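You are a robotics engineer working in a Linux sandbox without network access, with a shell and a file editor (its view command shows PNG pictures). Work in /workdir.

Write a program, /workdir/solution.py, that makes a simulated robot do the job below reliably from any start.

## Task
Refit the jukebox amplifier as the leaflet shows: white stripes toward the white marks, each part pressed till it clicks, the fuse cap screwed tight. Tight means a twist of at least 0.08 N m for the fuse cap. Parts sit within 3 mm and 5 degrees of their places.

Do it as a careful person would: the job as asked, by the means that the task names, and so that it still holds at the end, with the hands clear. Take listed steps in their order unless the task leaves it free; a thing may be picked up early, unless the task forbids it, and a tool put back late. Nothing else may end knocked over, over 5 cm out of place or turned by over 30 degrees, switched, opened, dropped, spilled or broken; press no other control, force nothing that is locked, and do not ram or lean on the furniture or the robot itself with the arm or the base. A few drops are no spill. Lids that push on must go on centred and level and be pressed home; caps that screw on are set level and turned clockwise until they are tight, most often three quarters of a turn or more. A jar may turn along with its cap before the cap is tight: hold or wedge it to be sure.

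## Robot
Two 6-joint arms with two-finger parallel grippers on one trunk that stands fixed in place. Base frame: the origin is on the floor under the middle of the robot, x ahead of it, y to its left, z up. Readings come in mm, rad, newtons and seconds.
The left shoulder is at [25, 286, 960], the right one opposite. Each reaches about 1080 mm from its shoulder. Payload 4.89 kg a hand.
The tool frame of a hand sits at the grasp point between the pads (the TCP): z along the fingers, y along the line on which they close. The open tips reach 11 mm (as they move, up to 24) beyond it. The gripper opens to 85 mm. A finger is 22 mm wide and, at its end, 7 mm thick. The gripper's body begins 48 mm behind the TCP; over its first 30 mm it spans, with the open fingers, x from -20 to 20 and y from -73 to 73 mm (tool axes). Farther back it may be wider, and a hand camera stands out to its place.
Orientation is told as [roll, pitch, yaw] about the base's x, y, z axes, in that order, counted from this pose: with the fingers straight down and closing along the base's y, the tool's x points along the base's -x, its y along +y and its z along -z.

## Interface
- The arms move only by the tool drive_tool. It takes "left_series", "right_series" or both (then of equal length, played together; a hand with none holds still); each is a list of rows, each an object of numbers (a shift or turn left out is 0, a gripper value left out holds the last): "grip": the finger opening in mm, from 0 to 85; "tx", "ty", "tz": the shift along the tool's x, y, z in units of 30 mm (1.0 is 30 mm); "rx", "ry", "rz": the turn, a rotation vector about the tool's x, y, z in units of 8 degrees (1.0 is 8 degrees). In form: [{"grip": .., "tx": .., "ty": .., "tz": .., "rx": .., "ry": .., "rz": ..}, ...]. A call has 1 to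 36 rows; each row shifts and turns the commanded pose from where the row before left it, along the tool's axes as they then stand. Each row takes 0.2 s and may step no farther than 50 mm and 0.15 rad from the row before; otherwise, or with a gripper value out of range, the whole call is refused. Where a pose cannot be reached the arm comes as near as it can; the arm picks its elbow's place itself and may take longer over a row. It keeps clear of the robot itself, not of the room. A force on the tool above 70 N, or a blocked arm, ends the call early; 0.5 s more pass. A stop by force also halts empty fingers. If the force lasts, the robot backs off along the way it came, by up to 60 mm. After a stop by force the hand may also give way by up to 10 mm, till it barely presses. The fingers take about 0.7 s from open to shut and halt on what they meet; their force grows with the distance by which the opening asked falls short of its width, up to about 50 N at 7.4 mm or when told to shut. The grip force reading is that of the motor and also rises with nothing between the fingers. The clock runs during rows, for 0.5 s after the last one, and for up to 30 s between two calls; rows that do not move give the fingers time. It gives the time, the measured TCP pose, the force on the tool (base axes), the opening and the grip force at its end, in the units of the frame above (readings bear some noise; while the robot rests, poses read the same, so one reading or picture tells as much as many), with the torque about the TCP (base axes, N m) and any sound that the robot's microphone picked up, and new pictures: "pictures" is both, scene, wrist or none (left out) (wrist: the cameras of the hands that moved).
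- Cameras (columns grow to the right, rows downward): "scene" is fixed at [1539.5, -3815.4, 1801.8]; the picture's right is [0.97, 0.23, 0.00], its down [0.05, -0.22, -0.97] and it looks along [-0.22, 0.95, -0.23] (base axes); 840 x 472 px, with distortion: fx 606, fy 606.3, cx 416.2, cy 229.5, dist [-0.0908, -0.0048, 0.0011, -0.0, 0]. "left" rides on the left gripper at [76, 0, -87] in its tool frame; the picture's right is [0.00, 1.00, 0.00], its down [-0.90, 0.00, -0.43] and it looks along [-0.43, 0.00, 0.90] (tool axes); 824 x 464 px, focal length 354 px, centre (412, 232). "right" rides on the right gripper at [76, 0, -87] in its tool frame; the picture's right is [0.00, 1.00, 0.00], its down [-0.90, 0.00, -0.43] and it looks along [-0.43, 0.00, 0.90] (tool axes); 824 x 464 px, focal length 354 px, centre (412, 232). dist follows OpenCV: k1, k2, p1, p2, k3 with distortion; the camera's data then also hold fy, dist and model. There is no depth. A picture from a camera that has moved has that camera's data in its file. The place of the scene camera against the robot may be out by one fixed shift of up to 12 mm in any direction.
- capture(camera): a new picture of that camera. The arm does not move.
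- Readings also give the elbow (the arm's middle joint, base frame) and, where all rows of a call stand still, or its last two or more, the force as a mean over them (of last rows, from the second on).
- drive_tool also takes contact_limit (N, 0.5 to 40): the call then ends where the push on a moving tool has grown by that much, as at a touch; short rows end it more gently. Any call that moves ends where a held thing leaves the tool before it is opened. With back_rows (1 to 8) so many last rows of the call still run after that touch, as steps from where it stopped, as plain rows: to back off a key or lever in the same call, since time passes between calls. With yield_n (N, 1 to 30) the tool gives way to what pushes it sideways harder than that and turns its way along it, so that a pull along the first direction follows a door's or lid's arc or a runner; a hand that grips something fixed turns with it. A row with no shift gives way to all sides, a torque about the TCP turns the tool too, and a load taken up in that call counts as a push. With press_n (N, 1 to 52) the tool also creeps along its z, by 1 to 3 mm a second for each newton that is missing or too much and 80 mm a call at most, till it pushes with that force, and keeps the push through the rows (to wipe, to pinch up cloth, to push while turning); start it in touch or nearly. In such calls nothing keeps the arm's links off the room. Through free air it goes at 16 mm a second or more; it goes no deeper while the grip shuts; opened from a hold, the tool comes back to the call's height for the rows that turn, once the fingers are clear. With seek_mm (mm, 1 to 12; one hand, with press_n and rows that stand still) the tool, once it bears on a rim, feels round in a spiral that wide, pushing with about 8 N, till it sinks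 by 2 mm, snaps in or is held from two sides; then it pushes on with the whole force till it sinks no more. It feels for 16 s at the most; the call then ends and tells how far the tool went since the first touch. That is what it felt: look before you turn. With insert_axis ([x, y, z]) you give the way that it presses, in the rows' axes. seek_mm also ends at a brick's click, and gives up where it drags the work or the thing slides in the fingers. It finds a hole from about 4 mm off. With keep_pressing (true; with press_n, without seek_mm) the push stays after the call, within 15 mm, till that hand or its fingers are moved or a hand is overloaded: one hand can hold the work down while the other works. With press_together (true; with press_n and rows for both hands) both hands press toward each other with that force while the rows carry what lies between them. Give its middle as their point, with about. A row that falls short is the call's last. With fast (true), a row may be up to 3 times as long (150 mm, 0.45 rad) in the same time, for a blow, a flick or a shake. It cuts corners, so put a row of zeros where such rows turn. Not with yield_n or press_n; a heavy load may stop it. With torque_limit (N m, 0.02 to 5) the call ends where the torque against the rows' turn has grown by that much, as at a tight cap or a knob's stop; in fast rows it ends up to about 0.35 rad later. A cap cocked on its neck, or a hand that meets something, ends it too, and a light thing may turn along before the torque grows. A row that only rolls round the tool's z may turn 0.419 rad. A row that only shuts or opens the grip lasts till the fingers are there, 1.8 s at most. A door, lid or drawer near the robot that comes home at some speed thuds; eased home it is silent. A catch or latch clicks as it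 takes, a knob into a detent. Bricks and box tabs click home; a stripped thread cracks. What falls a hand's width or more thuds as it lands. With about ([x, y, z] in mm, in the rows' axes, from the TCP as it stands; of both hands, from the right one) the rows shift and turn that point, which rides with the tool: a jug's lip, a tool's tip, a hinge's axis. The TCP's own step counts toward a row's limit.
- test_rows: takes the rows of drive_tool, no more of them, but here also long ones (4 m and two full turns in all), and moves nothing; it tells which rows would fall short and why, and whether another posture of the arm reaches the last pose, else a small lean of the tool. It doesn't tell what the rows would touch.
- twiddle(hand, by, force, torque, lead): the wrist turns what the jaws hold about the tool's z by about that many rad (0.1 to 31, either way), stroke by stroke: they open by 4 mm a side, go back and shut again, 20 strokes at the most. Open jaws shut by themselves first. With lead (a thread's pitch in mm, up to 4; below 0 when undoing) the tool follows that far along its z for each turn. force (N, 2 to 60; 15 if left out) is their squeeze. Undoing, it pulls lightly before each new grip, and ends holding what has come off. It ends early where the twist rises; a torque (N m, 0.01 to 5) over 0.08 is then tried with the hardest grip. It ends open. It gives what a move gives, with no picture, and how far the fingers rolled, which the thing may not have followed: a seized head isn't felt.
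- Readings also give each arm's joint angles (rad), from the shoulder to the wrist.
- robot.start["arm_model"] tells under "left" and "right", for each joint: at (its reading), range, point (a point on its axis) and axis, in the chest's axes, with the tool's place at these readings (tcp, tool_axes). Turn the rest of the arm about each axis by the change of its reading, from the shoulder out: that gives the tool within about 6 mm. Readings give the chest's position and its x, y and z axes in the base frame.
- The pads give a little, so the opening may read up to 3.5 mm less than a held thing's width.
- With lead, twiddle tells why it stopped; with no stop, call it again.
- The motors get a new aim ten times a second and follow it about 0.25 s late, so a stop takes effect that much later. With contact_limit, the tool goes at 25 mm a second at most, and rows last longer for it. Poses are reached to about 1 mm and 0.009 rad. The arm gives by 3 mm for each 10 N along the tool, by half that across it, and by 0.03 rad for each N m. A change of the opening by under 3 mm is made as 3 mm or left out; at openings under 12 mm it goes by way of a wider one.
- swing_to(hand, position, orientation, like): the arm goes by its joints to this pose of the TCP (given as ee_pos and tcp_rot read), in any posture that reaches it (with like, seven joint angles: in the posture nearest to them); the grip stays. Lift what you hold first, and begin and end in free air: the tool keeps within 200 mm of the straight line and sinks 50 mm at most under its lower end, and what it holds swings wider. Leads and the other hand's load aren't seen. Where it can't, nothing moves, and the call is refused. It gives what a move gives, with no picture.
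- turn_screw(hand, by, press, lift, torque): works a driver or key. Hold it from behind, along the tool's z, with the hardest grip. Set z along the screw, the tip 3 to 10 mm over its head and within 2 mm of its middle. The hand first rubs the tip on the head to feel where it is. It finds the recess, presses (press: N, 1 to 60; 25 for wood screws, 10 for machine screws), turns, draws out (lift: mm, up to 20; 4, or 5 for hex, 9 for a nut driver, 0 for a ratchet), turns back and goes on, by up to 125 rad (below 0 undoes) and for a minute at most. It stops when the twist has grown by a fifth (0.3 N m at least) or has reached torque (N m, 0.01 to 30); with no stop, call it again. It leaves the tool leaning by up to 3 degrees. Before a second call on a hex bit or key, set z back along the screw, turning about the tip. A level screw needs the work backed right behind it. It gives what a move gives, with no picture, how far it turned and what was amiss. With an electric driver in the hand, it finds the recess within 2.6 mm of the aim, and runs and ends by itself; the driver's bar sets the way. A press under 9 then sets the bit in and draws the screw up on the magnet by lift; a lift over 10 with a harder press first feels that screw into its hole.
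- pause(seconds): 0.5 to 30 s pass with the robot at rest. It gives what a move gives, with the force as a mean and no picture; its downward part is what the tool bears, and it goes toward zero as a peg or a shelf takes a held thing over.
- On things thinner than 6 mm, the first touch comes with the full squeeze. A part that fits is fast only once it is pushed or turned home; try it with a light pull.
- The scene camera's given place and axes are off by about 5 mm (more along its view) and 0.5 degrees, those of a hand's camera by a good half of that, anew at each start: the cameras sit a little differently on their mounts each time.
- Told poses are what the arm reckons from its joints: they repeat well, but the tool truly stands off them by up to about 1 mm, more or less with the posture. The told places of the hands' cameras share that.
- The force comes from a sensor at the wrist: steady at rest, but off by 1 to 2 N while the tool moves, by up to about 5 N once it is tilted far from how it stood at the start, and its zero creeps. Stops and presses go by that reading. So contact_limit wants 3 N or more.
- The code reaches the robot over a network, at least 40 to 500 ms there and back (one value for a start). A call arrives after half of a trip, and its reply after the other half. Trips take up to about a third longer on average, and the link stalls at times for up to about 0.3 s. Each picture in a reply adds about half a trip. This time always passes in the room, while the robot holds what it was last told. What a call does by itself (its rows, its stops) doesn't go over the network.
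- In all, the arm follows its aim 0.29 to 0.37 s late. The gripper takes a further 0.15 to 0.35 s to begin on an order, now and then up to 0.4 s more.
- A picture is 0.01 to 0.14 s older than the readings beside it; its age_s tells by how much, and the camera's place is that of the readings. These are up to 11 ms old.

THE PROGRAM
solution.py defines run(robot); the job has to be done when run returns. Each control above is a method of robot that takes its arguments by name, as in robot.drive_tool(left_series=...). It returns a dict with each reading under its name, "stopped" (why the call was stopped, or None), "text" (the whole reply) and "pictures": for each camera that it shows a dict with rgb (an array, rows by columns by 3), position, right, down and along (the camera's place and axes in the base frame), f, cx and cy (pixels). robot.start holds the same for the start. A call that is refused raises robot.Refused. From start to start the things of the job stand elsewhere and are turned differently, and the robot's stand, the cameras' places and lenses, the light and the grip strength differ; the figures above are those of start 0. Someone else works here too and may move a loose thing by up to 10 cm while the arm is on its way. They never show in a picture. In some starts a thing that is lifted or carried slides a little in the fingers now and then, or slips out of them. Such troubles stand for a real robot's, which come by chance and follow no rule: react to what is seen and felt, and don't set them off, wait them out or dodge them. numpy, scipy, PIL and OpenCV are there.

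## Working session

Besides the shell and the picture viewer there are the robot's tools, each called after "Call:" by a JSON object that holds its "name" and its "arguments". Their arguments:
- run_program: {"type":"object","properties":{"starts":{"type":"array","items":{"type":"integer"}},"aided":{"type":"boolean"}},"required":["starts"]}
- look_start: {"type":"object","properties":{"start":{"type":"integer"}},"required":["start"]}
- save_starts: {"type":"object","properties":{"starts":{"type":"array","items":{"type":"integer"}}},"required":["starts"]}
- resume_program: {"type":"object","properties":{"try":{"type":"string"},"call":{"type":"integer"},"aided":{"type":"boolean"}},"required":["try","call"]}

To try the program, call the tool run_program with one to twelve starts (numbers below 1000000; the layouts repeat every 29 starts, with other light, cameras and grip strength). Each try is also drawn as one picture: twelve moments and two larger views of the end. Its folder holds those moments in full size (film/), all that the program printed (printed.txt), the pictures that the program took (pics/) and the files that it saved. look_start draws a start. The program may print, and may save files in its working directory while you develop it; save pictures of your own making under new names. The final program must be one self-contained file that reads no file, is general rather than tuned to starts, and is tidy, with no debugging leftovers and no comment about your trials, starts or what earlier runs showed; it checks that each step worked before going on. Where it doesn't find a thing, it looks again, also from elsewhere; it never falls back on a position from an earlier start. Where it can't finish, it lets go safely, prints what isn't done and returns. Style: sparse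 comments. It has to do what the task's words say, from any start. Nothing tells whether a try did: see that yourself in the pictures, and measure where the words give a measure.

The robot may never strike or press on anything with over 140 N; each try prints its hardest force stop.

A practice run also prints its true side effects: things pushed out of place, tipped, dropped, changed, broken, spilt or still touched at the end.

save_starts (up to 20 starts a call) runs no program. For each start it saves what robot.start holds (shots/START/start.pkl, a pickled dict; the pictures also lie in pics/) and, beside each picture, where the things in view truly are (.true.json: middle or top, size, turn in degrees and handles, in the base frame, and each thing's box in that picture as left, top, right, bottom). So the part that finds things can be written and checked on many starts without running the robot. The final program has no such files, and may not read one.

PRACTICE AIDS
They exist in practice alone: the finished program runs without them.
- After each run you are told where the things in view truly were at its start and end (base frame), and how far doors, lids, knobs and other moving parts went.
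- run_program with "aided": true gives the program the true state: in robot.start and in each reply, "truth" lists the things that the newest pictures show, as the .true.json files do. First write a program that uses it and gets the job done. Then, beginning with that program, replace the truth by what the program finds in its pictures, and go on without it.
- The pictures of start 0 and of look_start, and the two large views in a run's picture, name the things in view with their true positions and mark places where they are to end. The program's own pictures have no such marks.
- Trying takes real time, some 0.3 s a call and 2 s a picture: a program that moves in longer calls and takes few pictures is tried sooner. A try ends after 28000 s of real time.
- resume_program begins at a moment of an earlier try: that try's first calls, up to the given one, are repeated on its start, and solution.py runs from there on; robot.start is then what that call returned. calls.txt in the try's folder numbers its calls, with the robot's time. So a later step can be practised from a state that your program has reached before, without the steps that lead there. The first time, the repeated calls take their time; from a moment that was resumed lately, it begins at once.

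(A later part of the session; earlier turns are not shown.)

```bash
cd /workdir && cat src/x_a_state.py src/x_dev.py dev.py ed.py tr.sh exp.sh py; ls exp t runs
```

```text
# ---- dev only: saving the fitter's state
import pickle
def freeze(o):
    if isinstance(o, Kind): return ('#kind', o.name)
    if isinstance(o, Seat): return ('#seat', JOB.index(o))
    if type(o).__name__ in ('Scene', 'Part', 'Grid', 'Arm', 'Chain', 'Fitter', 'Grasps'):
        return ('#obj', type(o).__name__, {k: freeze(v) for k, v in vars(o).items() if k != 'robot'})
    return [freeze(x) for x in o] if isinstance(o, list) else o
def thaw(o):
    if isinstance(o, list): return [thaw(x) for x in o]
    if not (isinstance(o, tuple) and o and isinstance(o[0], str) and o[0][0] == '#'): return o
    if o[0] == '#kind': return next(k for k in KINDS if k.name == o[1])
    if o[0] == '#seat': return JOB[o[1]]
    c = globals()[o[1]]; x = c.__new__(c); x.__dict__.update({k: thaw(v) for k, v in o[2].items()}); return x
def load_state(f): return thaw(pickle.load(open(f, 'rb')))


# ---- dev only
import pickle, time, traceback
np.set_printoptions(suppress=True, precision=1, linewidth=200)
_out = open('trace.txt', 'w'); _print = print
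def print(*a): _print(*a, file=_out, flush=True)
SEEN = set()
def short(t):
    t = str(t); key = ''.join(c for c in t if c.isalpha()).replace('left', '').replace('right', '')
    if key in SEEN: return t[t.find(':') + 1:][:45] if ':' in t else t[:45]
    SEEN.add(key); return t
class Spy:
    def __init__(s, robot): s.r, s.start, s.Refused, s.n, s.truth, s.last = robot, robot.start, robot.Refused, 0, robot.start.get('truth'), {}
    def __getattr__(s, name):
        def call(**k):
            r = getattr(s.r, name)(**k); s.n += 1
            if name == 'capture': s.truth = r.get('truth')
            else: s.last = r
            opts = {a: b for a, b in k.items() if 'series' not in a and a != 'insert_axis'}
            if name != 'capture' and (r['stopped'] or r.get('heard') or name != 'drive_tool' or 'press_n' in k):
                h = 'left' if 'left_series' in k or k.get('hand') == 'left' else 'right'
                print('   #%d' % s.n, h[0], opts, 'z', r[h + '_ee_pos'][2], 'F', r[h + '_force'], 'w', r[h + '_width'], r.get('heard') or '', r.get('the %s tool went since the first touch' % h, ''), short(r['stopped']))
            return r
        return call
LOG, STACK = [], []
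def true_of(f, part, pose):
    c = apply(pose, [0, 0, part.kind.length / 2]); T = [t for t in f.robot.truth or [] if part.kind.name in t['name']]
    if not T: return 'no truth'
    t = min(T, key=lambda t: norm(t['centre'] - c))
    return 'err %s tilt %.0f/%s yaw %.0f/%s' % (c - t['centre'], np.arccos(pose[2, 2]) / DEG, t['tilt'], np.arctan2(pose[1, 0], pose[0, 0]) / DEG, t['yaw'])
def spy_on(name):
    old = getattr(Fitter, name)
    def new(self, *a, **k):
        STACK.append(name); t0, n0 = time.process_time(), self.robot.n
        try: r = old(self, *a, **k)
        finally: STACK.pop()
        note = ''
        if name == 'locate': note = '%.2f ' % r + true_of(self, a[0], a[0].pose)
        if name == 'plan_pick' and r: note = 'c %.1f %s p%.0f s%.0f w%.0f play %d' % (r[0], r[1].name, np.arccos(-r[2].pose[2, 2]) / DEG, apply(r[2].pose, [0, 0, tip(r[2].width)])[2], r[2].width, r[3])
        if name in ('hold', 'inspect'): note = '%s w %.1f foot %s axis %s' % (a[0].name, a[0].opening, a[0].load.pose[:3, 3], a[0].load.pose[:3, 2] / DEG)
        if name in ('push', 'lower'): note = 'z %.1f F %s' % (a[0].measured[2, 3] - (a[2][2, 3] if name == 'lower' else a[1] + 4), a[0].force)
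        if name == 'height_in': note = '%.1f' % r
        if name == 'fit': note = '===== ' + a[0].kind.name; pickle.dump(LOG, open('log.pkl', 'wb'))
        if name in ('find_chassis', 'take_stock'): note = 'table %.1f, %d parts %s' % (self.scene.table, len(self.scene.parts), [(p.kind.name, true_start(self, p)) for p in self.scene.parts if true_start(self, p) > 4])
        print(' ' * len(STACK) + name, '#%d-%d' % (n0 + 1, self.robot.n), '%.0fs' % (time.process_time() - t0), note)
        return r
    setattr(Fitter, name, new)
def true_start(f, p):
    return round(min([norm(t['centre'] - p.centre) for l in LOG[-20:] for t in l['truth'] or [] if p.kind.name in t['name']] or [0]))
for _n in 'find_chassis height_in take_stock locate plan_pick drag hold hand_over inspect put_down lower push press_on_top screw fit'.split(): spy_on(_n)
_view = Mover.view
def view(self, arm, picture):
    v = _view(self, arm, picture); d = {k: x for k, x in v.__dict__.items() if k != 'rgb'}
    LOG.append(dict(n=self.robot.n, view=d, tag=tuple(STACK), truth=self.robot.truth, seat=len(self.scene.fitted), chassis=self.scene.chassis,
                    loads={a.name: (a.load.kind.name, a.load.pose.copy(), a.held_width) for a in self.arms if a.load}, parts=[(p.kind.name, p.pose.copy(), p.sunk) for p in self.scene.parts]))
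    return v
Mover.view = view
_fit_held = fit_held
def fit_held(arm, views):
    before = arm.load.centre; r = _fit_held(arm, views)
    print('    fit_held %.2f moved %s' % (r, arm.load.centre - before), true_of(FITTER[0], arm.load, arm.measured @ arm.load.pose)); return r
_socket_offset = socket_offset
def socket_offset(view, chassis):
    r = _socket_offset(view, chassis); a = [a for a in FITTER[0].arms if a.load][0]
    print('    sockets', np.array(r), true_of(FITTER[0], a.load, a.measured @ a.load.pose)); return r
_settle = Mover.settle
def settle(self, arm):
    d = arm.measured[:3, 3] - arm.aim[:3, 3]; a = angle_of(inv(arm.aim) @ arm.measured); r = _settle(self, arm)
    if r and norm(d) > 7: print('   #%d ASTRAY' % self.robot.n, arm.name, d, '%.3f' % a, 'q', arm.q.round(2).tolist(), self.other(arm).q.round(2).tolist())
    return r
Mover.settle = settle
_still = Scene.still_there
def still(self, view, part):
    r = _still(self, view, part); print('    still %.2f' % r, true_of(FITTER[0], part, part.pose)); return r
Scene.still_there = still
_centre_stripe = centre_stripe
def centre_stripe(arm, view):
    r = _centre_stripe(arm, view); print('    stripe %.1f' % (r / DEG)); return r
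FITTER = []; _init = Fitter.__init__
def init(self, *a): _init(self, *a); FITTER.append(self)
Fitter.__init__ = init
def dump(tag, *extra):
    f = FITTER[0]; pickle.dump(freeze([f, *extra]), open('state_%04d_%s.pkl' % (f.robot.n, tag), 'wb'))
_go = Mover.go
def go(self, arm, pose):
    try: return _go(self, arm, pose)
    except Failed as e:
        if 'way' in str(e) or 'held up' in str(e):
            dump('go', arm.name, pose); print('   #%d GO FAILED' % self.robot.n, arm.name, [fr.name for fr in traceback.extract_stack()[-7:-1] if fr.name not in ('new', 'go')], str(e)[-8:])
        raise
Mover.go = go
_fit = Fitter.fit
def fit(self, seat): dump('fit'); return _fit(self, seat)
Fitter.fit = fit
def attach(robot):
    name = open('/workdir/resume.txt').read().strip(); f = load_state(name)[0]; f.robot = robot; FITTER.append(f)
    robot.n = int(name.split('_')[-2]); return f
def resumed(robot):
    f = attach(robot)
    try:
        for seat in JOB[len(f.scene.fitted):][:int(open('/workdir/count.txt').read())]: f.fit(seat)
    except Failed as trouble: print('Stopped:', trouble)
    f.clear_away()
_run = run
def run(robot):
    try: (_run if 'arm_model' in robot.start and 'left' in robot.start.get('pictures', ()) else resumed)(Spy(robot))
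    except Exception: print(traceback.format_exc()); _print('CRASH', traceback.format_exc()[-200:])
    pickle.dump(LOG, open('log.pkl', 'wb'))
    _print('fitted', len(FITTER[0].scene.fitted)); print('cpu %.0f' % time.process_time(), 'clock', FITTER[0].robot.last.get('clock'))
import pickle, glob, json, time, sys, os
for _f in sorted(glob.glob('/workdir/src/[a-w]*_*.py')) + ['/workdir/src/x_a_state.py']: exec(compile(open(_f).read(), _f, 'exec'))
np.set_printoptions(suppress=True, precision=2, linewidth=170)
def mkview(d):
    v = View.__new__(View); v.__dict__.update(d); return v
def data(s, cal=False):
    log = pickle.load(open(f'/workdir/data/{s}.pkl', 'rb')); T = {}
    for _, _, tr in log:
        for t in tr: T[(t['name'], tuple(t['centre']))] = t
    V = [(t, mkview(v)) for t, v, _ in log]; cast = {v.hand: colour_cast(v.rgb) for _, v in V[:2]}
    for _, v in V: v.cast = cast[v.hand]
    if cal:
        m, C = pickle.load(open('/workdir/data/cal.pkl', 'rb'))[s]
        for _, v in V: v.mount[:] = m[v.hand]
        return V, list(T.values()), C
    return V, list(T.values())
def save(ims, cols, f='m', scale=1):
    ims = [np.clip(i, 0, 255).astype(np.uint8) for i in ims]; ims = [np.dstack([i] * 3) if i.ndim == 2 else i for i in ims]
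    h, w = max(i.shape[0] for i in ims), max(i.shape[1] for i in ims)
    ims = [cv2.copyMakeBorder(i, 0, h - i.shape[0] + 2, 0, w - i.shape[1] + 2, 0) for i in ims]
    ims += [ims[0] * 0] * (-len(ims) % cols)
    im = np.vstack([np.hstack(ims[k:k + cols]) for k in range(0, len(ims), cols)])
    cv2.imwrite(f'/workdir/view/{f}.png', cv2.resize(im, None, fx=scale, fy=scale, interpolation=cv2.INTER_AREA if scale < 1 else cv2.INTER_CUBIC)[..., ::-1])
def label(im, t, p=(3, 12), c=(255, 255, 0), s=.4):
    im = np.ascontiguousarray(im); cv2.putText(im, str(t), p, 0, s, c, 1, cv2.LINE_AA); return im
def truth(T, name): return [t for t in T if name in t['name']]
def true_chassis(T):
    ch = truth(T, 'chassis')[0]; C = shift(*ch['centre'][:2], 730) @ turn(z=ch['yaw'] * DEG)
    return C, (C if abs(ch['yaw']) < 110 else C @ turn(z=np.pi))
NAME = {k.name: k for k in KINDS}; NAME['cartridge fuse'] = FUSE
def draw(v, kind, pose, half=60, zoom=2, col=(0, 255, 0)):
    c = v.project(apply(pose, [0, 0, kind.length / 2])); M = np.array([[zoom, 0, zoom * (half - c[0])], [0, zoom, zoom * (half - c[1])]])
    im = cv2.warpAffine(v.rgb, M, (int(2 * half * zoom),) * 2, flags=cv2.INTER_CUBIC)
    if col:
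        for p in v.project(apply(pose, outline(kind, apply(inv(pose), v.camera[:3, 3]))[0])): cv2.circle(im, np.int32(M @ [*p, 1] + .5), 0, col, -1)
    return im
def best_views(V, p, n=3):
    ok = [v for v in V if v.read(v.clear, p + np.array([[30, 0, 0], [-30, 0, 0], [0, 30, 0], [0, -30, 0], [0, 0, 0]])).min() > .99]
    return sorted(ok, key=lambda v: norm(v.camera[:3, 3] - p))[:n]
def scene(s):
    S = pickle.load(open(f'/workdir/data/sc/{s}.pkl', 'rb'))
    for p in S.parts: p.kind = NAME[p.kind.name]
    return S
def runlog(r):
    d = glob.glob(f'/workdir/runs/{r}')[0]; L = pickle.load(open(d + '/log.pkl', 'rb'))
    F = [f for f in sorted(glob.glob(d + '/pics/*.png'), key=lambda f: (int(os.path.basename(f).split('_')[0]), f)) if 'scene' not in f]
    for l, f in zip(L, F): l['file'] = f
    return d, L
def lview(l):
    v = mkview(l['view']); assert v.hand in l['file']; v.rgb = cv2.imread(l['file'])[..., ::-1].copy(); return v
def locates(r):
    """(views, kind, survey pose, sunk, truth) for each close look"""
    d, L = runlog(r); out = []
    for a, b in zip(L, L[1:]):
        if a['tag'][-1:] == b['tag'][-1:] == ('locate',) and b['n'] - a['n'] <= 3 and not (out and out[-1][5] is a):
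            V = [lview(a), lview(b)]
            k, p, sunk = min(a['parts'], key=lambda p: sum(norm(v.project(apply(p[1], [0, 0, NAME[p[0]].length / 2])) - [412, 170]) for v in V))
            T = truth(a['truth'] + b['truth'], k); c = apply(p, [0, 0, NAME[k].length / 2])
            out.append((V, NAME[k], p, sunk, min(T, key=lambda t: norm(t['centre'] - c)) if T else None, b))
    for o in out:
        for v in o[0]: v.set_bare(v.plain == np.bincount(v.plain.ravel())[1:].argmax() + 1)
    return out
def sub(p, *pairs):
    p='/workdir/src/'+p; s=open(p).read()
    for a,b in pairs:
        assert a in s,(p,a); s=s.replace(a,b)
    open(p,'w').write(s)
def cut(p,a,b,new):
    p='/workdir/src/'+p; s=open(p).read(); i=s.index(a); j=s.index(b,i) if b else len(s); open(p,'w').write(s[:i]+new+s[j:])
#!/bin/bash
# tr.sh run : the troubles of each start
for d in /workdir/runs/$1*; do echo "== $(basename $d) $(tail -1 $d/trace.txt)"; grep -nE '^[a-zA-Z]' $d/trace.txt | grep -vE '^[0-9]+:(fit #|cpu|find_chassis|All parts|chest|right_|left_|(left|right) joints|Not fitted)' | cut -c1-${2:-110} | awk -F: '{k=$2 $3} k!=p{print} {p=k}'; done
cd /workdir; cat src/[a-x]*_*.py exp/base.py exp/$1.py > solution.py; python -m py_compile solution.py
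#!/bin/bash
cd /workdir; rm -f view/m.png; PYTHONPATH=/workdir:$PYTHONPATH OMP_NUM_THREADS=1 OPENBLAS_NUM_THREADS=1 python "$@"
exp:
base.py
cap.py
map.py

runs:
019_start0
019_start1
019_start10
019_start11
019_start2
019_start3
019_start4
019_start5
019_start6
019_start7
019_start8
019_start9
020_start12
020_start13
020_start14
020_start15
020_start16
020_start17
020_start18
020_start19
020_start20
021_start21
021_start22
021_start23
021_start24
021_start25
021_start26
021_start27
021_start28
022_start0
023_start1
023_start10
023_start11
023_start14
023_start19
023_start2
023_start23
023_start28
023_start4
023_start5
023_start6
023_start8
024_start0
024_start1
024_start11
024_start19
024_start2
024_start23
024_start4
024_start6
025_start1
026_start1
027_start1
028_start1
029_start0
030_start0
031_start0
032_start0

t:
a.py
b.py
c.py
d.py
e.py
f.py
g.py
gt.py
h.py
i.py
j.py
m.py
r.py
```

```bash
cd /workdir && cat exp/base.py exp/cap.py; cat runs/024_start0/trace.txt | cut -c1-170 | head -120; cat t/d.py
```

```text
def _run(robot):
    f=attach(robot); a=f.arms[1]; base=a.measured.copy(); base[:3,:3]=(turn(z=np.arctan2(base[1,1],base[0,1])-np.pi/2)@DOWN)[:3,:3]
    def show(tag,pic=False):
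        T=[(t['centre'],t['tilt']) for t in robot.capture(camera='right')['truth'] if 'fuse cap' in t['name']] if pic else ''
        print(tag,a.measured[:3,3]-base[:3,3],'F',a.force,'T',a.torque.round(2).tolist(),'q6 %.2f'%a.q[5],T)
    def roll(by,**o):
        n=int(abs(by)/.35)+1; return f.follow(a,a.aim@turn(z=np.linspace(0,by,n+1)[1:]),**o)
    f.straight(a,shift(z=10)@base); roll(-.6); show('rolled'); base=shift(z=-10)@a.aim
    for off in [(0,0),(0,-1),(1.5,0),(0,2),(-2,-1)]:
        print('--',off); f.straight(a,shift(*off,6)@base); f.settle(a); f.straight(a,shift(*off,6)@base); zero=a.force
        f.straight(a,shift(*off,-6)@base,3,contact_limit=3.5); show('touch')
        f.push(a,base[2,3]-6,zero,12); show('push',1)
        if True:
            if f.drive(a,[{}]*5,press_n=10,seek_mm=4): a.aim=frame((zero-a.force)*[.15,.15,.3])@a.measured
            show('seek',1); f.push(a,1e9,zero)
        roll(4.2,press_n=5,torque_limit=.2); show('turn')
        print(f.straight(a,shift(z=8)@a.aim,2,contact_limit=10)); show('pull'); f.straight(a,shift(z=-2)@a.aim)
        roll(-5.3); show('undone'); f.straight(a,shift(z=8)@a.aim,2,contact_limit=10); show('lift')
        if a.measured[2,3]<base[2,3]: print('STUCK'); break
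        roll(1.1)
find_chassis #1-42 29s table 730.2, 15 parts []
 locate #43-46 0s 0.71 err [ 0.7  0.6 -0.2] tilt 90/90 yaw -68/-77.0
 plan_pick #47-46 0s c 1.9 right p90 s2 w10 play 16
    still 0.75 err [ 0.7  0.6 -0.2] tilt 90/90 yaw -68/-77.0
 hold #51-51 0s right w 10.4 foot [-2.1  0.  19.8] axis [57.3 -0.  -0.1]
    fit_held 0.79 moved [ 0.   0.3 -0.7] err [ 0.4  0.  -0.3] tilt 44/43 yaw 43/-138.0
  hold #60-60 0s left w 10.4 foot [ 0.4  0.  40.2] axis [  0.1  -0.  -57.3]
 hand_over #53-62 0s 
    fit_held 0.67 moved [-0.2  0.  -1.1] err [0.5 0.2 0.5] tilt 58/58 yaw -35/146.0
 inspect #63-72 1s left w 10.4 foot [ 0.6  0.  39. ] axis [ -1.6  -0.  -57.3]
    sockets [ 0.3 -0.1] err [0.1 0.2 1. ] tilt 0/2 yaw -85/94.0
   #77 l {'contact_limit': 3.5} z 828.0 F [0.0, 0.1, 1.3] w 10.4   stopped in row 8 (left hand): the force on the tool changed by as much as was asked; the commanded pose
 lower #73-77 0s z 2.7 F [0.  0.1 1.3]
   #81 l {} z 824.4 F [-7.9, 4.5, 33.1] w 10.4 snap  None
 push #78-84 0s z -1.0 F [ 2.2 -0.8  7.6]
fit #43-86 2s ===== pilot bulb
 locate #87-91 0s 0.53 err [-0.2 -0.4 -0.1] tilt 0/0 yaw -45/-45.0
 plan_pick #92-91 0s c 0.5 right p0 s22 w6 play 16
    still 0.47 err [-0.2 -0.4 -0.1] tilt 0/0 yaw -45/-45.0
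 hold #96-96 0s right w 6.0 foot [-0.2  0.  45.3] axis [  0.   -0.  -57.3]
   #99 ASTRAY right [-0.2  0.2 -2.4] 0.001 q [0.12, 0.83, 1.26, 2.09, 1.57, 1.43] 
    fit_held 0.85 moved [ 0.1 -0.  -0.8] err [-0.3 -0.5  0.4] tilt 47/47 yaw -145/-145.0
 inspect #98-108 1s right w 6.0 foot [-0.1 -0.  44.6] axis [  0.2   0.  -57.3]
    sockets [ 0.3 -0.1] err [-0.   0.2 -0.2] tilt 0/0 yaw -95/-95.0
 lower #109-113 0s z 0.1 F [-0.2  0.   1.4]
 height_in #116-120 0s -1.1
fit #87-120 2s ===== fuse
 locate #121-124 0s 0.55 err [ 0.9 -0.8 -0. ] tilt 1/0 yaw -45/-2.0
 plan_pick #125-124 0s c 0.1 right p0 s5 w30 play 16
    still 0.63 err [ 0.9 -0.8 -0. ] tilt 1/0 yaw -45/-2.0
 hold #130-130 0s right w 29.6 foot [-0.9  0.  30. ] axis [  0.2  -0.  -57.3]
    fit_held 0.54 moved [1.  0.1 0.9] err [ 0.3  0.2 -0.3] tilt 42/42 yaw 163/-164.0
 inspect #132-140 1s right w 29.6 foot [ 0.   0.1 30.9] axis [  0.6  -0.3 -57.3]
    sockets [ 0.2 -0.4] err [ 0.4 -0.3 -1.1] tilt 0/0 yaw 135/178.0
   #145 r {'contact_limit': 3.5} z 829.4 F [0.5, -0.2, -0.1] w 29.6    the force on the tool changed by as much as 
  push #146-146 0s z -6.5 F [ 0.1 -0.8  0.7]
 lower #141-146 0s z 5.3 F [ 0.1 -0.8  0.7]
   #150 r {} z 818.0 F [-7.1, -4.0, 27.4] w 29.6 snap  None
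 push #147-152 0s z -1.1 F [3.4 0.1 8.7]
fit #121-154 2s ===== volume knob
   #157 ASTRAY right [-1.7  2.5  1.4] 0.004 q [-0.76, -0.37, 1.95, 1.58, 1.57, -0.76] 
   #161 ASTRAY left [-1.6 -1.7 -1.8] 0.005 q [0.42, 0.59, 1.61, 1.95, 1.7, 2.38] 
 locate #155-165 1s 0.81 err [0.2 0.1 0.4] tilt 89/90 yaw -45/-46.0
 plan_pick #166-165 0s c 0.5 left p105 s3 w22 play 16
    still 0.91 err [0.2 0.1 0.4] tilt 89/90 yaw -45/-46.0
 hold #170-170 0s left w 22.4 foot [ 2.1  0.  19.8] axis [-55.3  -0.   14.9]
    fit_held 0.87 moved [-0.8  0.   1. ] err [-0.1 -1.5 -0.3] tilt 54/53 yaw -105/75.0
  hold #179-179 0s right w 21.6 foot [-1.9 -0.  41.4] axis [  0.2   0.  -57.3]
 hand_over #172-181 0s 
   #183 ASTRAY right [ 1.6 -0.5 -1.6] 0.005 q [0.55, 0.74, 2.15, 3.78, 1.23, -1.78] 
    fit_held 0.86 moved [-0.3  0.   1.6] err [ 0.2  0.6 -0.5] tilt 49/48 yaw -110/71.0
   #194 ASTRAY left [-0.9  1.1 -1.6] 0.004 q [-0.77, -0.36, 1.95, 1.59, 1.57, -0.77] 
 inspect #182-195 1s right w 21.6 foot [-2.2 -0.  43.1] axis [  0.1   0.1 -57.3]
    sockets [ 0.1 -0.4] err [ 0.6 -0.2 -0.3] tilt 0/0 yaw -140/44.0
 lower #196-200 0s z 0.5 F [-0.2 -0.4  1. ]
   #203 r {} z 827.2 F [-7.3, -4.3, 26.9] w 21.2 snap  None
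 push #201-206 0s z -1.2 F [1.1 0.2 7.7]
fit #155-208 3s ===== lamp cover
   #211 ASTRAY right [-1.3 -0.8 -1.4] 0.009 q [-0.77, -0.36, 1.95, 1.58, 1.56, -0.78] 
 locate #209-216 0s 0.66 err [0.9 0.1 0.1] tilt 0/0 yaw -45/22.0
 plan_pick #217-216 0s c 0.1 left p0 s11 w25 play 16
    still 0.79 err [0.9 0.1 0.1] tilt 0/0 yaw -45/22.0
 hold #221-221 0s left w 24.8 foot [-0.6 -0.  36. ] axis [ -0.1   0.  -57.3]
   #227 ASTRAY right [ 1.9 -1.3 -2.5] 0.009 q [0.27, 0.64, 2.32, 3.91, 1.11, -2.0] 
    fit_held 0.56 moved [-0.3 -0.1 -0.1] err [ 0.1 -0.8  0.2] tilt 37/37 yaw -50/6.0
   #236 ASTRAY right [-1.3 -1.  -2.6] 0.004 q [-0.77, -0.36, 1.96, 1.59, 1.57, -0.77] 
 inspect #223-237 1s left w 24.8 foot [-1.  -0.1 35.9] axis [  0.3   0.2 -57.3]
    sockets [ 0.3 -0.1] err [0.8 0.  0.1] tilt 0/1 yaw -20/47.0
 lower #238-242 0s z 5.1 F [-0.1  0.4  0.6]
   #245 l {'hand': 'left', 'by': 12, 'force': 20, 'torque': 0.2, 'lead': 1.5} z 835.1 F [-0.1, 0.4, 0.2] w 37.6   None
   #246 l {'hand': 'left', 'by': 12, 'force': 20, 'torque': 0.2, 'lead': 1.5} z 834.3 F [0.2, -0.3, 0.0] w 36.8   the twist at the wrist rose to the torque asked for
 screw #244-246 0s 
   #250 ASTRAY left [ 0.7  1.4 -1.1] 0.005 q [-0.77, -0.35, 1.94, 1.59, 1.57, -0.77] 
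   #257 ASTRAY right [ 1.9 -1.3  0.2] 0.005 q [0.48, 1.1, 0.56, 1.59, 1.89, -2.67] 
 height_in #248-259 0s -1.6
fit #209-259 1s ===== fuse cap
 locate #260-263 1s 0.49 err [ 0.3  0.7 -0.9] tilt 89/90 yaw -96/83.0
 plan_pick #264-263 0s c 0.5 right p105 s14 w21 play 16
    still 0.45 err [ 0.3  0.7 -0.9] tilt 89/90 yaw -96/83.0
 hold #268-268 0s right w 20.4 foot [12.1 -0.  16.8] axis [-55.3   0.   14.9]
   #274 ASTRAY left [ 0.6  1.7 -0.1] 0.004 q [-0.56, 0.82, 1.56, 1.13, 0.82, 1.08] 
    fit_held 0.60 moved [ 0.5 -0.  -1.8] err [-1.  -1.1 -0.2] tilt 76/78 yaw 14/-168.0
  hold #280-280 0s left w 20.8 foot [-0.6  0.  55.2] axis [  0.3  -0.  -57.3]
 hand_over #270-282 1s 
   #285 ASTRAY right [-2.2  1.1 -0.6] 0.003 q [-0.77, -0.37, 1.95, 1.58, 1.57, -0.77] 
   #291 ASTRAY right [ 25.3 -24.2  10.1] 0.067 q [0.9, 0.71, 1.36, 2.34, 1.9, -1.65] right_elbow: [227.1, -199.8, 1283.0]
right joints allow a turn about the tool's z of: [4.712, -1.396]
chest position: [-0.1, 0.2, 960.0]
chest axes: [[1.0, 0.0, 0.0], [0.0, 1.0, 0.0], [0.0, 0.0, 1.0]]
small valve: the right arm was held up
   #294 ASTRAY right [-1.9  0.  -3.3] 0.006 q [-0.77, -0.36, 1.96, 1.59, 1.57, -0.77] 
   #300 ASTRAY right [ 3.2 -0.3 -0.8] 0.004 q [0.89, 0.58, 1.53, 2.4, 1.77, -0.72] 
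    fit_held 0.52 moved [ 0.2  0.1 -2.2] err [1.1 0.4 0.7] tilt 82/81 yaw -69/112.0
 inspect #292-307 1s left w 20.4 foot [-0.7  0.2 53. ] axis [  0.8  -0.2 -57.3]
    sockets [ 0.3 -0.2] err [-0.3 -0.4  1.3] tilt 0/1 yaw -170/11.0
   #312 l {'contact_limit': 3.5} z 840.7 F [-0.2, 0.2, 1.5] w 20.4    the force on the tool changed by as much as 
 lower #308-312 0s z 2.4 F [-0.2  0.2  1.5]
   #314 l {} z 839.1 F [-6.0, 4.8, 21.7] w 20.4 snap  None
 push #313-316 0s z 0.8 F [-0.7 -1.7  7.3]
fit #260-318 3s ===== small valve
 locate #319-323 1s 0.44 err [ 1.5  0.  -0.8] tilt 91/90 yaw 171/178.0
 plan_pick #324-323 0s c 0.5 right p105 s14 w21 play 16
   #327 ASTRAY right [1.  0.1 1.9] 0.003 q [-0.04, 0.73, 1.55, 2.53, 1.56, -0.02] 
    still 0.56 err [ 1.5  0.  -0.8] tilt 91/90 yaw 171/178.0
 hold #331-331 0s right w 20.4 foot [11.7 -0.  15.7] axis [-55.3   0.   15. ]
    fit_held 0.65 moved [ 0.1 -0.1 -0.6] err [-0.2  1.   0.4] tilt 49/49 yaw 49/-131.0
  hold #340-340 0s left w 20.4 foot [ 0.2 -0.  54.2] axis [  0.    0.  -57.3]
 hand_over #333-342 0s 
   #348 ASTRAY right [-1.4 -0.9 -1.1] 0.002 q [0.56, 0.44, 2.22, 3.42, 1.32, 1.6] 
    fit_held 0.68 moved [-0.2 -0.1 -0.4] err [0.9 0.8 1.6] tilt 53/53 yaw 7/-173.0
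 inspect #343-355 1s left w 20.4 foot [-0.4 -0.  53.7] axis [  1.   -0.1 -57.3]
    sockets [ 0.5 -0.5] err [-0.3 -0.5  1.8] tilt 0/1 yaw -10/170.0
   #360 l {'contact_limit': 3.5} z 842.1 F [-1.0, 1.1, 1.5] w 20.4    the force on the tool changed by as much as 
 lower #356-360 0s z 3.0 F [-1.   1.1  1.5]
   #363 l {} z 840.8 F [-9.4, 6.7, 30.7] w 20.4 snap  None
 push #361-365 0s z 1.7 F [ 0.4 -0.4  9. ]
fit #319-367 3s ===== small valve
   #370 ASTRAY right [1.3 0.8 1.5] 0.006 q [-0.76, -0.36, 1.94, 1.59, 1.57, -0.76] 
 locate #368-374 1s 0.45 err [-0.4  0.8 -0.6] tilt 88/90 yaw -156/-65.0
 plan_pick #375-374 0s c 4.3 right p90 s3 w21 play 5
from dev import *
GT=pickle.load(open('data/gt.pkl','rb'))
class R: pass
def planner(s):
    r=R(); r.start=pickle.load(open(f'shots/{s}/start.pkl','rb')); S=scene(s)
    S.table=730; S.chassis[2,3]=730; S.grid.pose[2,3]=730; S.block[2,3]=730
    S.parts=[Part(NAME[g[0]],g[2]) for g in GT[s]]; S.top|=S.bare; S.map_clutter()
    for p,g in zip(S.parts,GT[s]): p.pose[2,3]+=g[4]['centre'][2]-p.centre[2]
    return Planner(r,S),S
def desc(g):
    z=g.pose[:3,2]; return 'p%3.0f s%3.0f w%2.0f'%(np.arccos(-z[2])/DEG, apply(g.pose,[0,0,tip(g.width)])[2], g.width)
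if __name__=='__main__':
  for s in map(int,sys.argv[1:]):
    P,S=planner(s); out=[]
    for seat in JOB:
        t0=time.time(); sb={a:P.seatable(a,seat) for a in P.arms}; t1=time.time()
        part=min([p for p in S.parts if p.kind is seat.kind],key=lambda p:p.centre[0]); o=P.plan_pick(part,sb); t2=time.time()
        for k in range(3):
            if o is None or o[0]>10:
                try: a,tl,pull=P.plan_drag(part)
                except Failed: print('nodrag'); break
                part.pose=frame(pull)@part.pose; o=P.plan_pick(part,sb); print(s,seat.kind.name,'drag',a.name,pull,np.arccos(-tl[2,2])/DEG,o and o[0])
        line='%d %-12s %s'%(s,seat.kind.name,[len(v)//24 for v in sb.values()])
        S.remove(part)
        if o is None: print(line,'NO PICK',part.centre); S.fitted.append(seat); continue
        c,arm,g,play=o; line+=' %s c%.1f %s play%d'%(arm.name[0],c,desc(g),play)
        arm.q=arm.chain.joints(shift(z=LIFT)@part.pose@g.pose); arm.load=Part(part.kind,inv(g.pose)); arm.held_width=arm.opening=g.width
        for k in range(3):
            if P.seating(arm,seat) is not None: line+=' seat'; break
            ot=P.other(arm); h=P.plan_hand_over(arm,sb[ot]) if len(sb[ot]) else None
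            if h is None and len(sb[arm]): f=grasps(part.kind,'foot',(45,60,75,90)); h=P.plan_hand_over(arm,f[f.cost<f.cost.min()+1.5].rolled(circle(8)))
            if h is None: line+=' RELAY %s'%(P.plan_put_down(arm) is not None); break
            line+=' > %s z%.0f'%(desc(h[1]),h[0][2,3]-730); ot.q=ot.chain.joints(h[0]@arm.load.pose@h[1].pose); ot.load=Part(part.kind,inv(h[1].pose)); ot.held_width=ot.opening=h[1].width; arm.load=None; arm=ot
        t3=time.time()
        try: a,b=P.plan_showing(arm); line+=' show z%.0f'%(a[2,3]-730)
        except Failed: line+=' NOSHOW'
        arm.load=None; S.fitted.append(seat)
        if len(sys.argv)==2 or 'RELAY' in line or 'NOSHOW' in line or c>4.5: print(line,' t %.1f %.1f %.1f %.1f'%(t1-t0,t2-t1,t3-t2,time.time()-t3))
```

```bash
cd /workdir && cat runs/028_start1/trace.txt | cut -c1-200 | head -40; grep -n -B3 -A8 "slipped" runs/024_start23/trace.txt | cut -c1-260
```

```text
rolled [ 0.   0.6 10.4] F [ 0.3 -0.2 -0.1] T [0.02, 0.05, 0.0] q6 -1.65 
-- (0, 0)
   #5 r {'contact_limit': 3.5} z 838.2 F [0.4, -0.6, 0.6] w 25.0   stopped in row 4 (right hand): the force on the tool changed by as much as was asked; the commanded pose now lies on the row's line, 
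touch [-0.3  0.7  1.1] F [ 0.4 -0.6  0.6] T [0.07, 0.04, 0.0] q6 -1.65 
push #6-9 0s z 3.0 F [-1.   0.7  8.9]
push [0.2 0.7 1. ] F [-1.   0.7  8.9] T [0.04, 0.12, -0.02] q6 -1.65 [([829.0, -99.0, 817.0], 0)]
   #11 r {'press_n': 10, 'seek_mm': 4} z 834.7 F [-1.4, -0.6, 0.8] w 25.0  [-1.2, -1.7, -3.4] stopped in row 5 (right hand): it sank and bears again, or is held from two sides; the commanded pose is n
seek [-1.  -1.  -2.4] F [-1.4 -0.6  0.8] T [0.09, -0.09, 0.01] q6 -1.65 [([828.0, -100.0, 813.0], 0)]
push #13-12 0s z -999999169.3 F [-1.4 -0.6  0.8]
   #13 r {'press_n': 5, 'torque_limit': 0.2} z 833.7 F [-2.4, -4.9, 5.0] w 25.0   None
turn [-1.4 -2.2 -3.4] F [-2.4 -4.9  5. ] T [0.08, 0.26, 0.01] q6 2.55 
True
pull [-1.3 -2.2 -3.3] F [-1.9 -4.2 -6.9] T [0.06, 0.18, 0.02] q6 2.55 
undone [-0.9 -0.9  0.5] F [-1.6 -0.2  1.5] T [0.01, 0.12, -0.03] q6 -2.75 
lift [-0.9 -1.   7.9] F [ 0.2  0.  -0.3] T [-0.02, 0.02, -0.02] q6 -2.75 
-- (0, -1)
   #21 ASTRAY right [ 0.4  0.7 -3.2] 0.005 q [0.23, 0.96, 0.92, 1.88, 1.57, -1.66] 
   #23 r {'contact_limit': 3.5} z 834.7 F [-1.8, -0.7, 0.5] w 24.6    the force on the tool changed by as much as 
touch [-0.6 -0.9 -2.4] F [-1.8 -0.7  0.5] T [0.05, -0.21, 0.01] q6 -1.65 
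push #24-26 0s z -0.5 F [-3.  -1.3  7.3]
push [-0.7 -0.8 -2.5] F [-3.  -1.3  7.3] T [0.05, -0.09, 0.01] q6 -1.65 [([828.0, -100.0, 813.0], 0)]
   #28 r {'press_n': 10, 'seek_mm': 4} z 834.3 F [-0.2, 0.2, 0.8] w 24.2  [-0.1, 0.2, -0.2]  it sank and bears again, or is held from two
seek [-0.8 -0.6 -2.8] F [-0.2  0.2  0.8] T [0.0, -0.02, 0.01] q6 -1.65 [([828.0, -100.0, 813.0], 0)]
push #30-29 0s z -999999169.7 F [-0.2  0.2  0.8]
   #30 r {'press_n': 5, 'torque_limit': 0.2} z 833.5 F [-1.9, -5.4, 4.7] w 24.2   None
turn [-1.  -2.6 -3.6] F [-1.9 -5.4  4.7] T [-0.12, 0.14, 0.0] q6 2.55 
   #31 r {'contact_limit': 10} z 833.5 F [0.2, -0.7, -1.0] w 24.2    the force on the tool changed by as much as 
False
pull [-1.  -2.5 -3.6] F [ 0.2 -0.7 -1. ] T [-0.05, -0.01, 0.0] q6 2.55 
undone [-1.2 -2.  -2.7] F [-1.1  0.4  5.4] T [0.0, 0.02, -0.03] q6 -2.75 
lift [-1.1 -2.   2.6] F [ 0.3 -0.2 -0.4] T [0.01, 0.06, -0.02] q6 -2.75 
-- (1.5, 0)
   #38 r {'contact_limit': 3.5} z 837.8 F [0.0, -0.6, 1.2] w 24.2    the force on the tool changed by as much as 
touch [1.  0.3 0.7] F [ 0.  -0.6  1.2] T [0.06, 0.05, -0.01] q6 -1.65 
push #39-41 0s z 2.7 F [-0.9 -0.5  7.6]
push [1.3 0.4 0.7] F [-0.9 -0.5  7.6] T [-0.03, 0.13, 0.0] q6 -1.65 [([830.0, -99.0, 816.0], 0)]
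   #43 r {'press_n': 10, 'seek_mm': 4} z 834.2 F [0.2, -1.6, 0.8] w 24.6  [-2.3, -1.3, -3.5]  it sank and bears again, or is held from two
seek [-1.1 -0.8 -2.9] F [ 0.2 -1.6  0.8] T [0.13, 0.02, 0.0] q6 -1.65 [([828.0, -100.0, 813.0], 0)]
push #45-44 0s z -999999169.8 F [ 0.2 -1.6  0.8]
   #45 r {'press_n': 5, 'torque_limit': 0.2} z 832.9 F [-1.7, -5.5, 4.9] w 24.6   None
282-    still 0.50 err [ 0.   0.3 -0. ] tilt 84/85 yaw -139/112.0
283- hold #895-895 0s right w 32.8 foot [-24.9   0.   21.4] axis [57.3 -0.   0. ]
284-   #897 r {} z 944.3 F [0.9, 2.0, 0.7] w 0.0   stopped in row 8 (right hand): the held thing left the tool; the commanded pose is now the measured one
285:tall valve: the part slipped out
286- take_stock #898-914 7s table 730.1, 1 parts []
287- locate #915-918 1s 0.59 err [-0.3  0.3  0.2] tilt 84/85 yaw -162/-76.0
288- plan_pick #919-918 0s c 4.2 right p60 s20 w33 play 16
289-    still 0.47 err [-0.3  0.3  0.2] tilt 84/85 yaw -162/-76.0
290- hold #923-923 0s right w 32.8 foot [-20.    0.   28.7] axis [ 49.7  -0.  -28.5]
291-    fit_held 0.79 moved [-2.6  0.   1.6] err [-1.  -1.2 -1.8] tilt 56/57 yaw 135/178.0
292-    fit_held 0.73 moved [-0.  -0.  -0.2] err [-1.9 -1.9 -1.2] tilt 65/65 yaw 129/166.0
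293-  hold #937-937 0s left w 42.1 foot [13.1  0.  82.6] axis [-15.9  -0.  -55. ]
```

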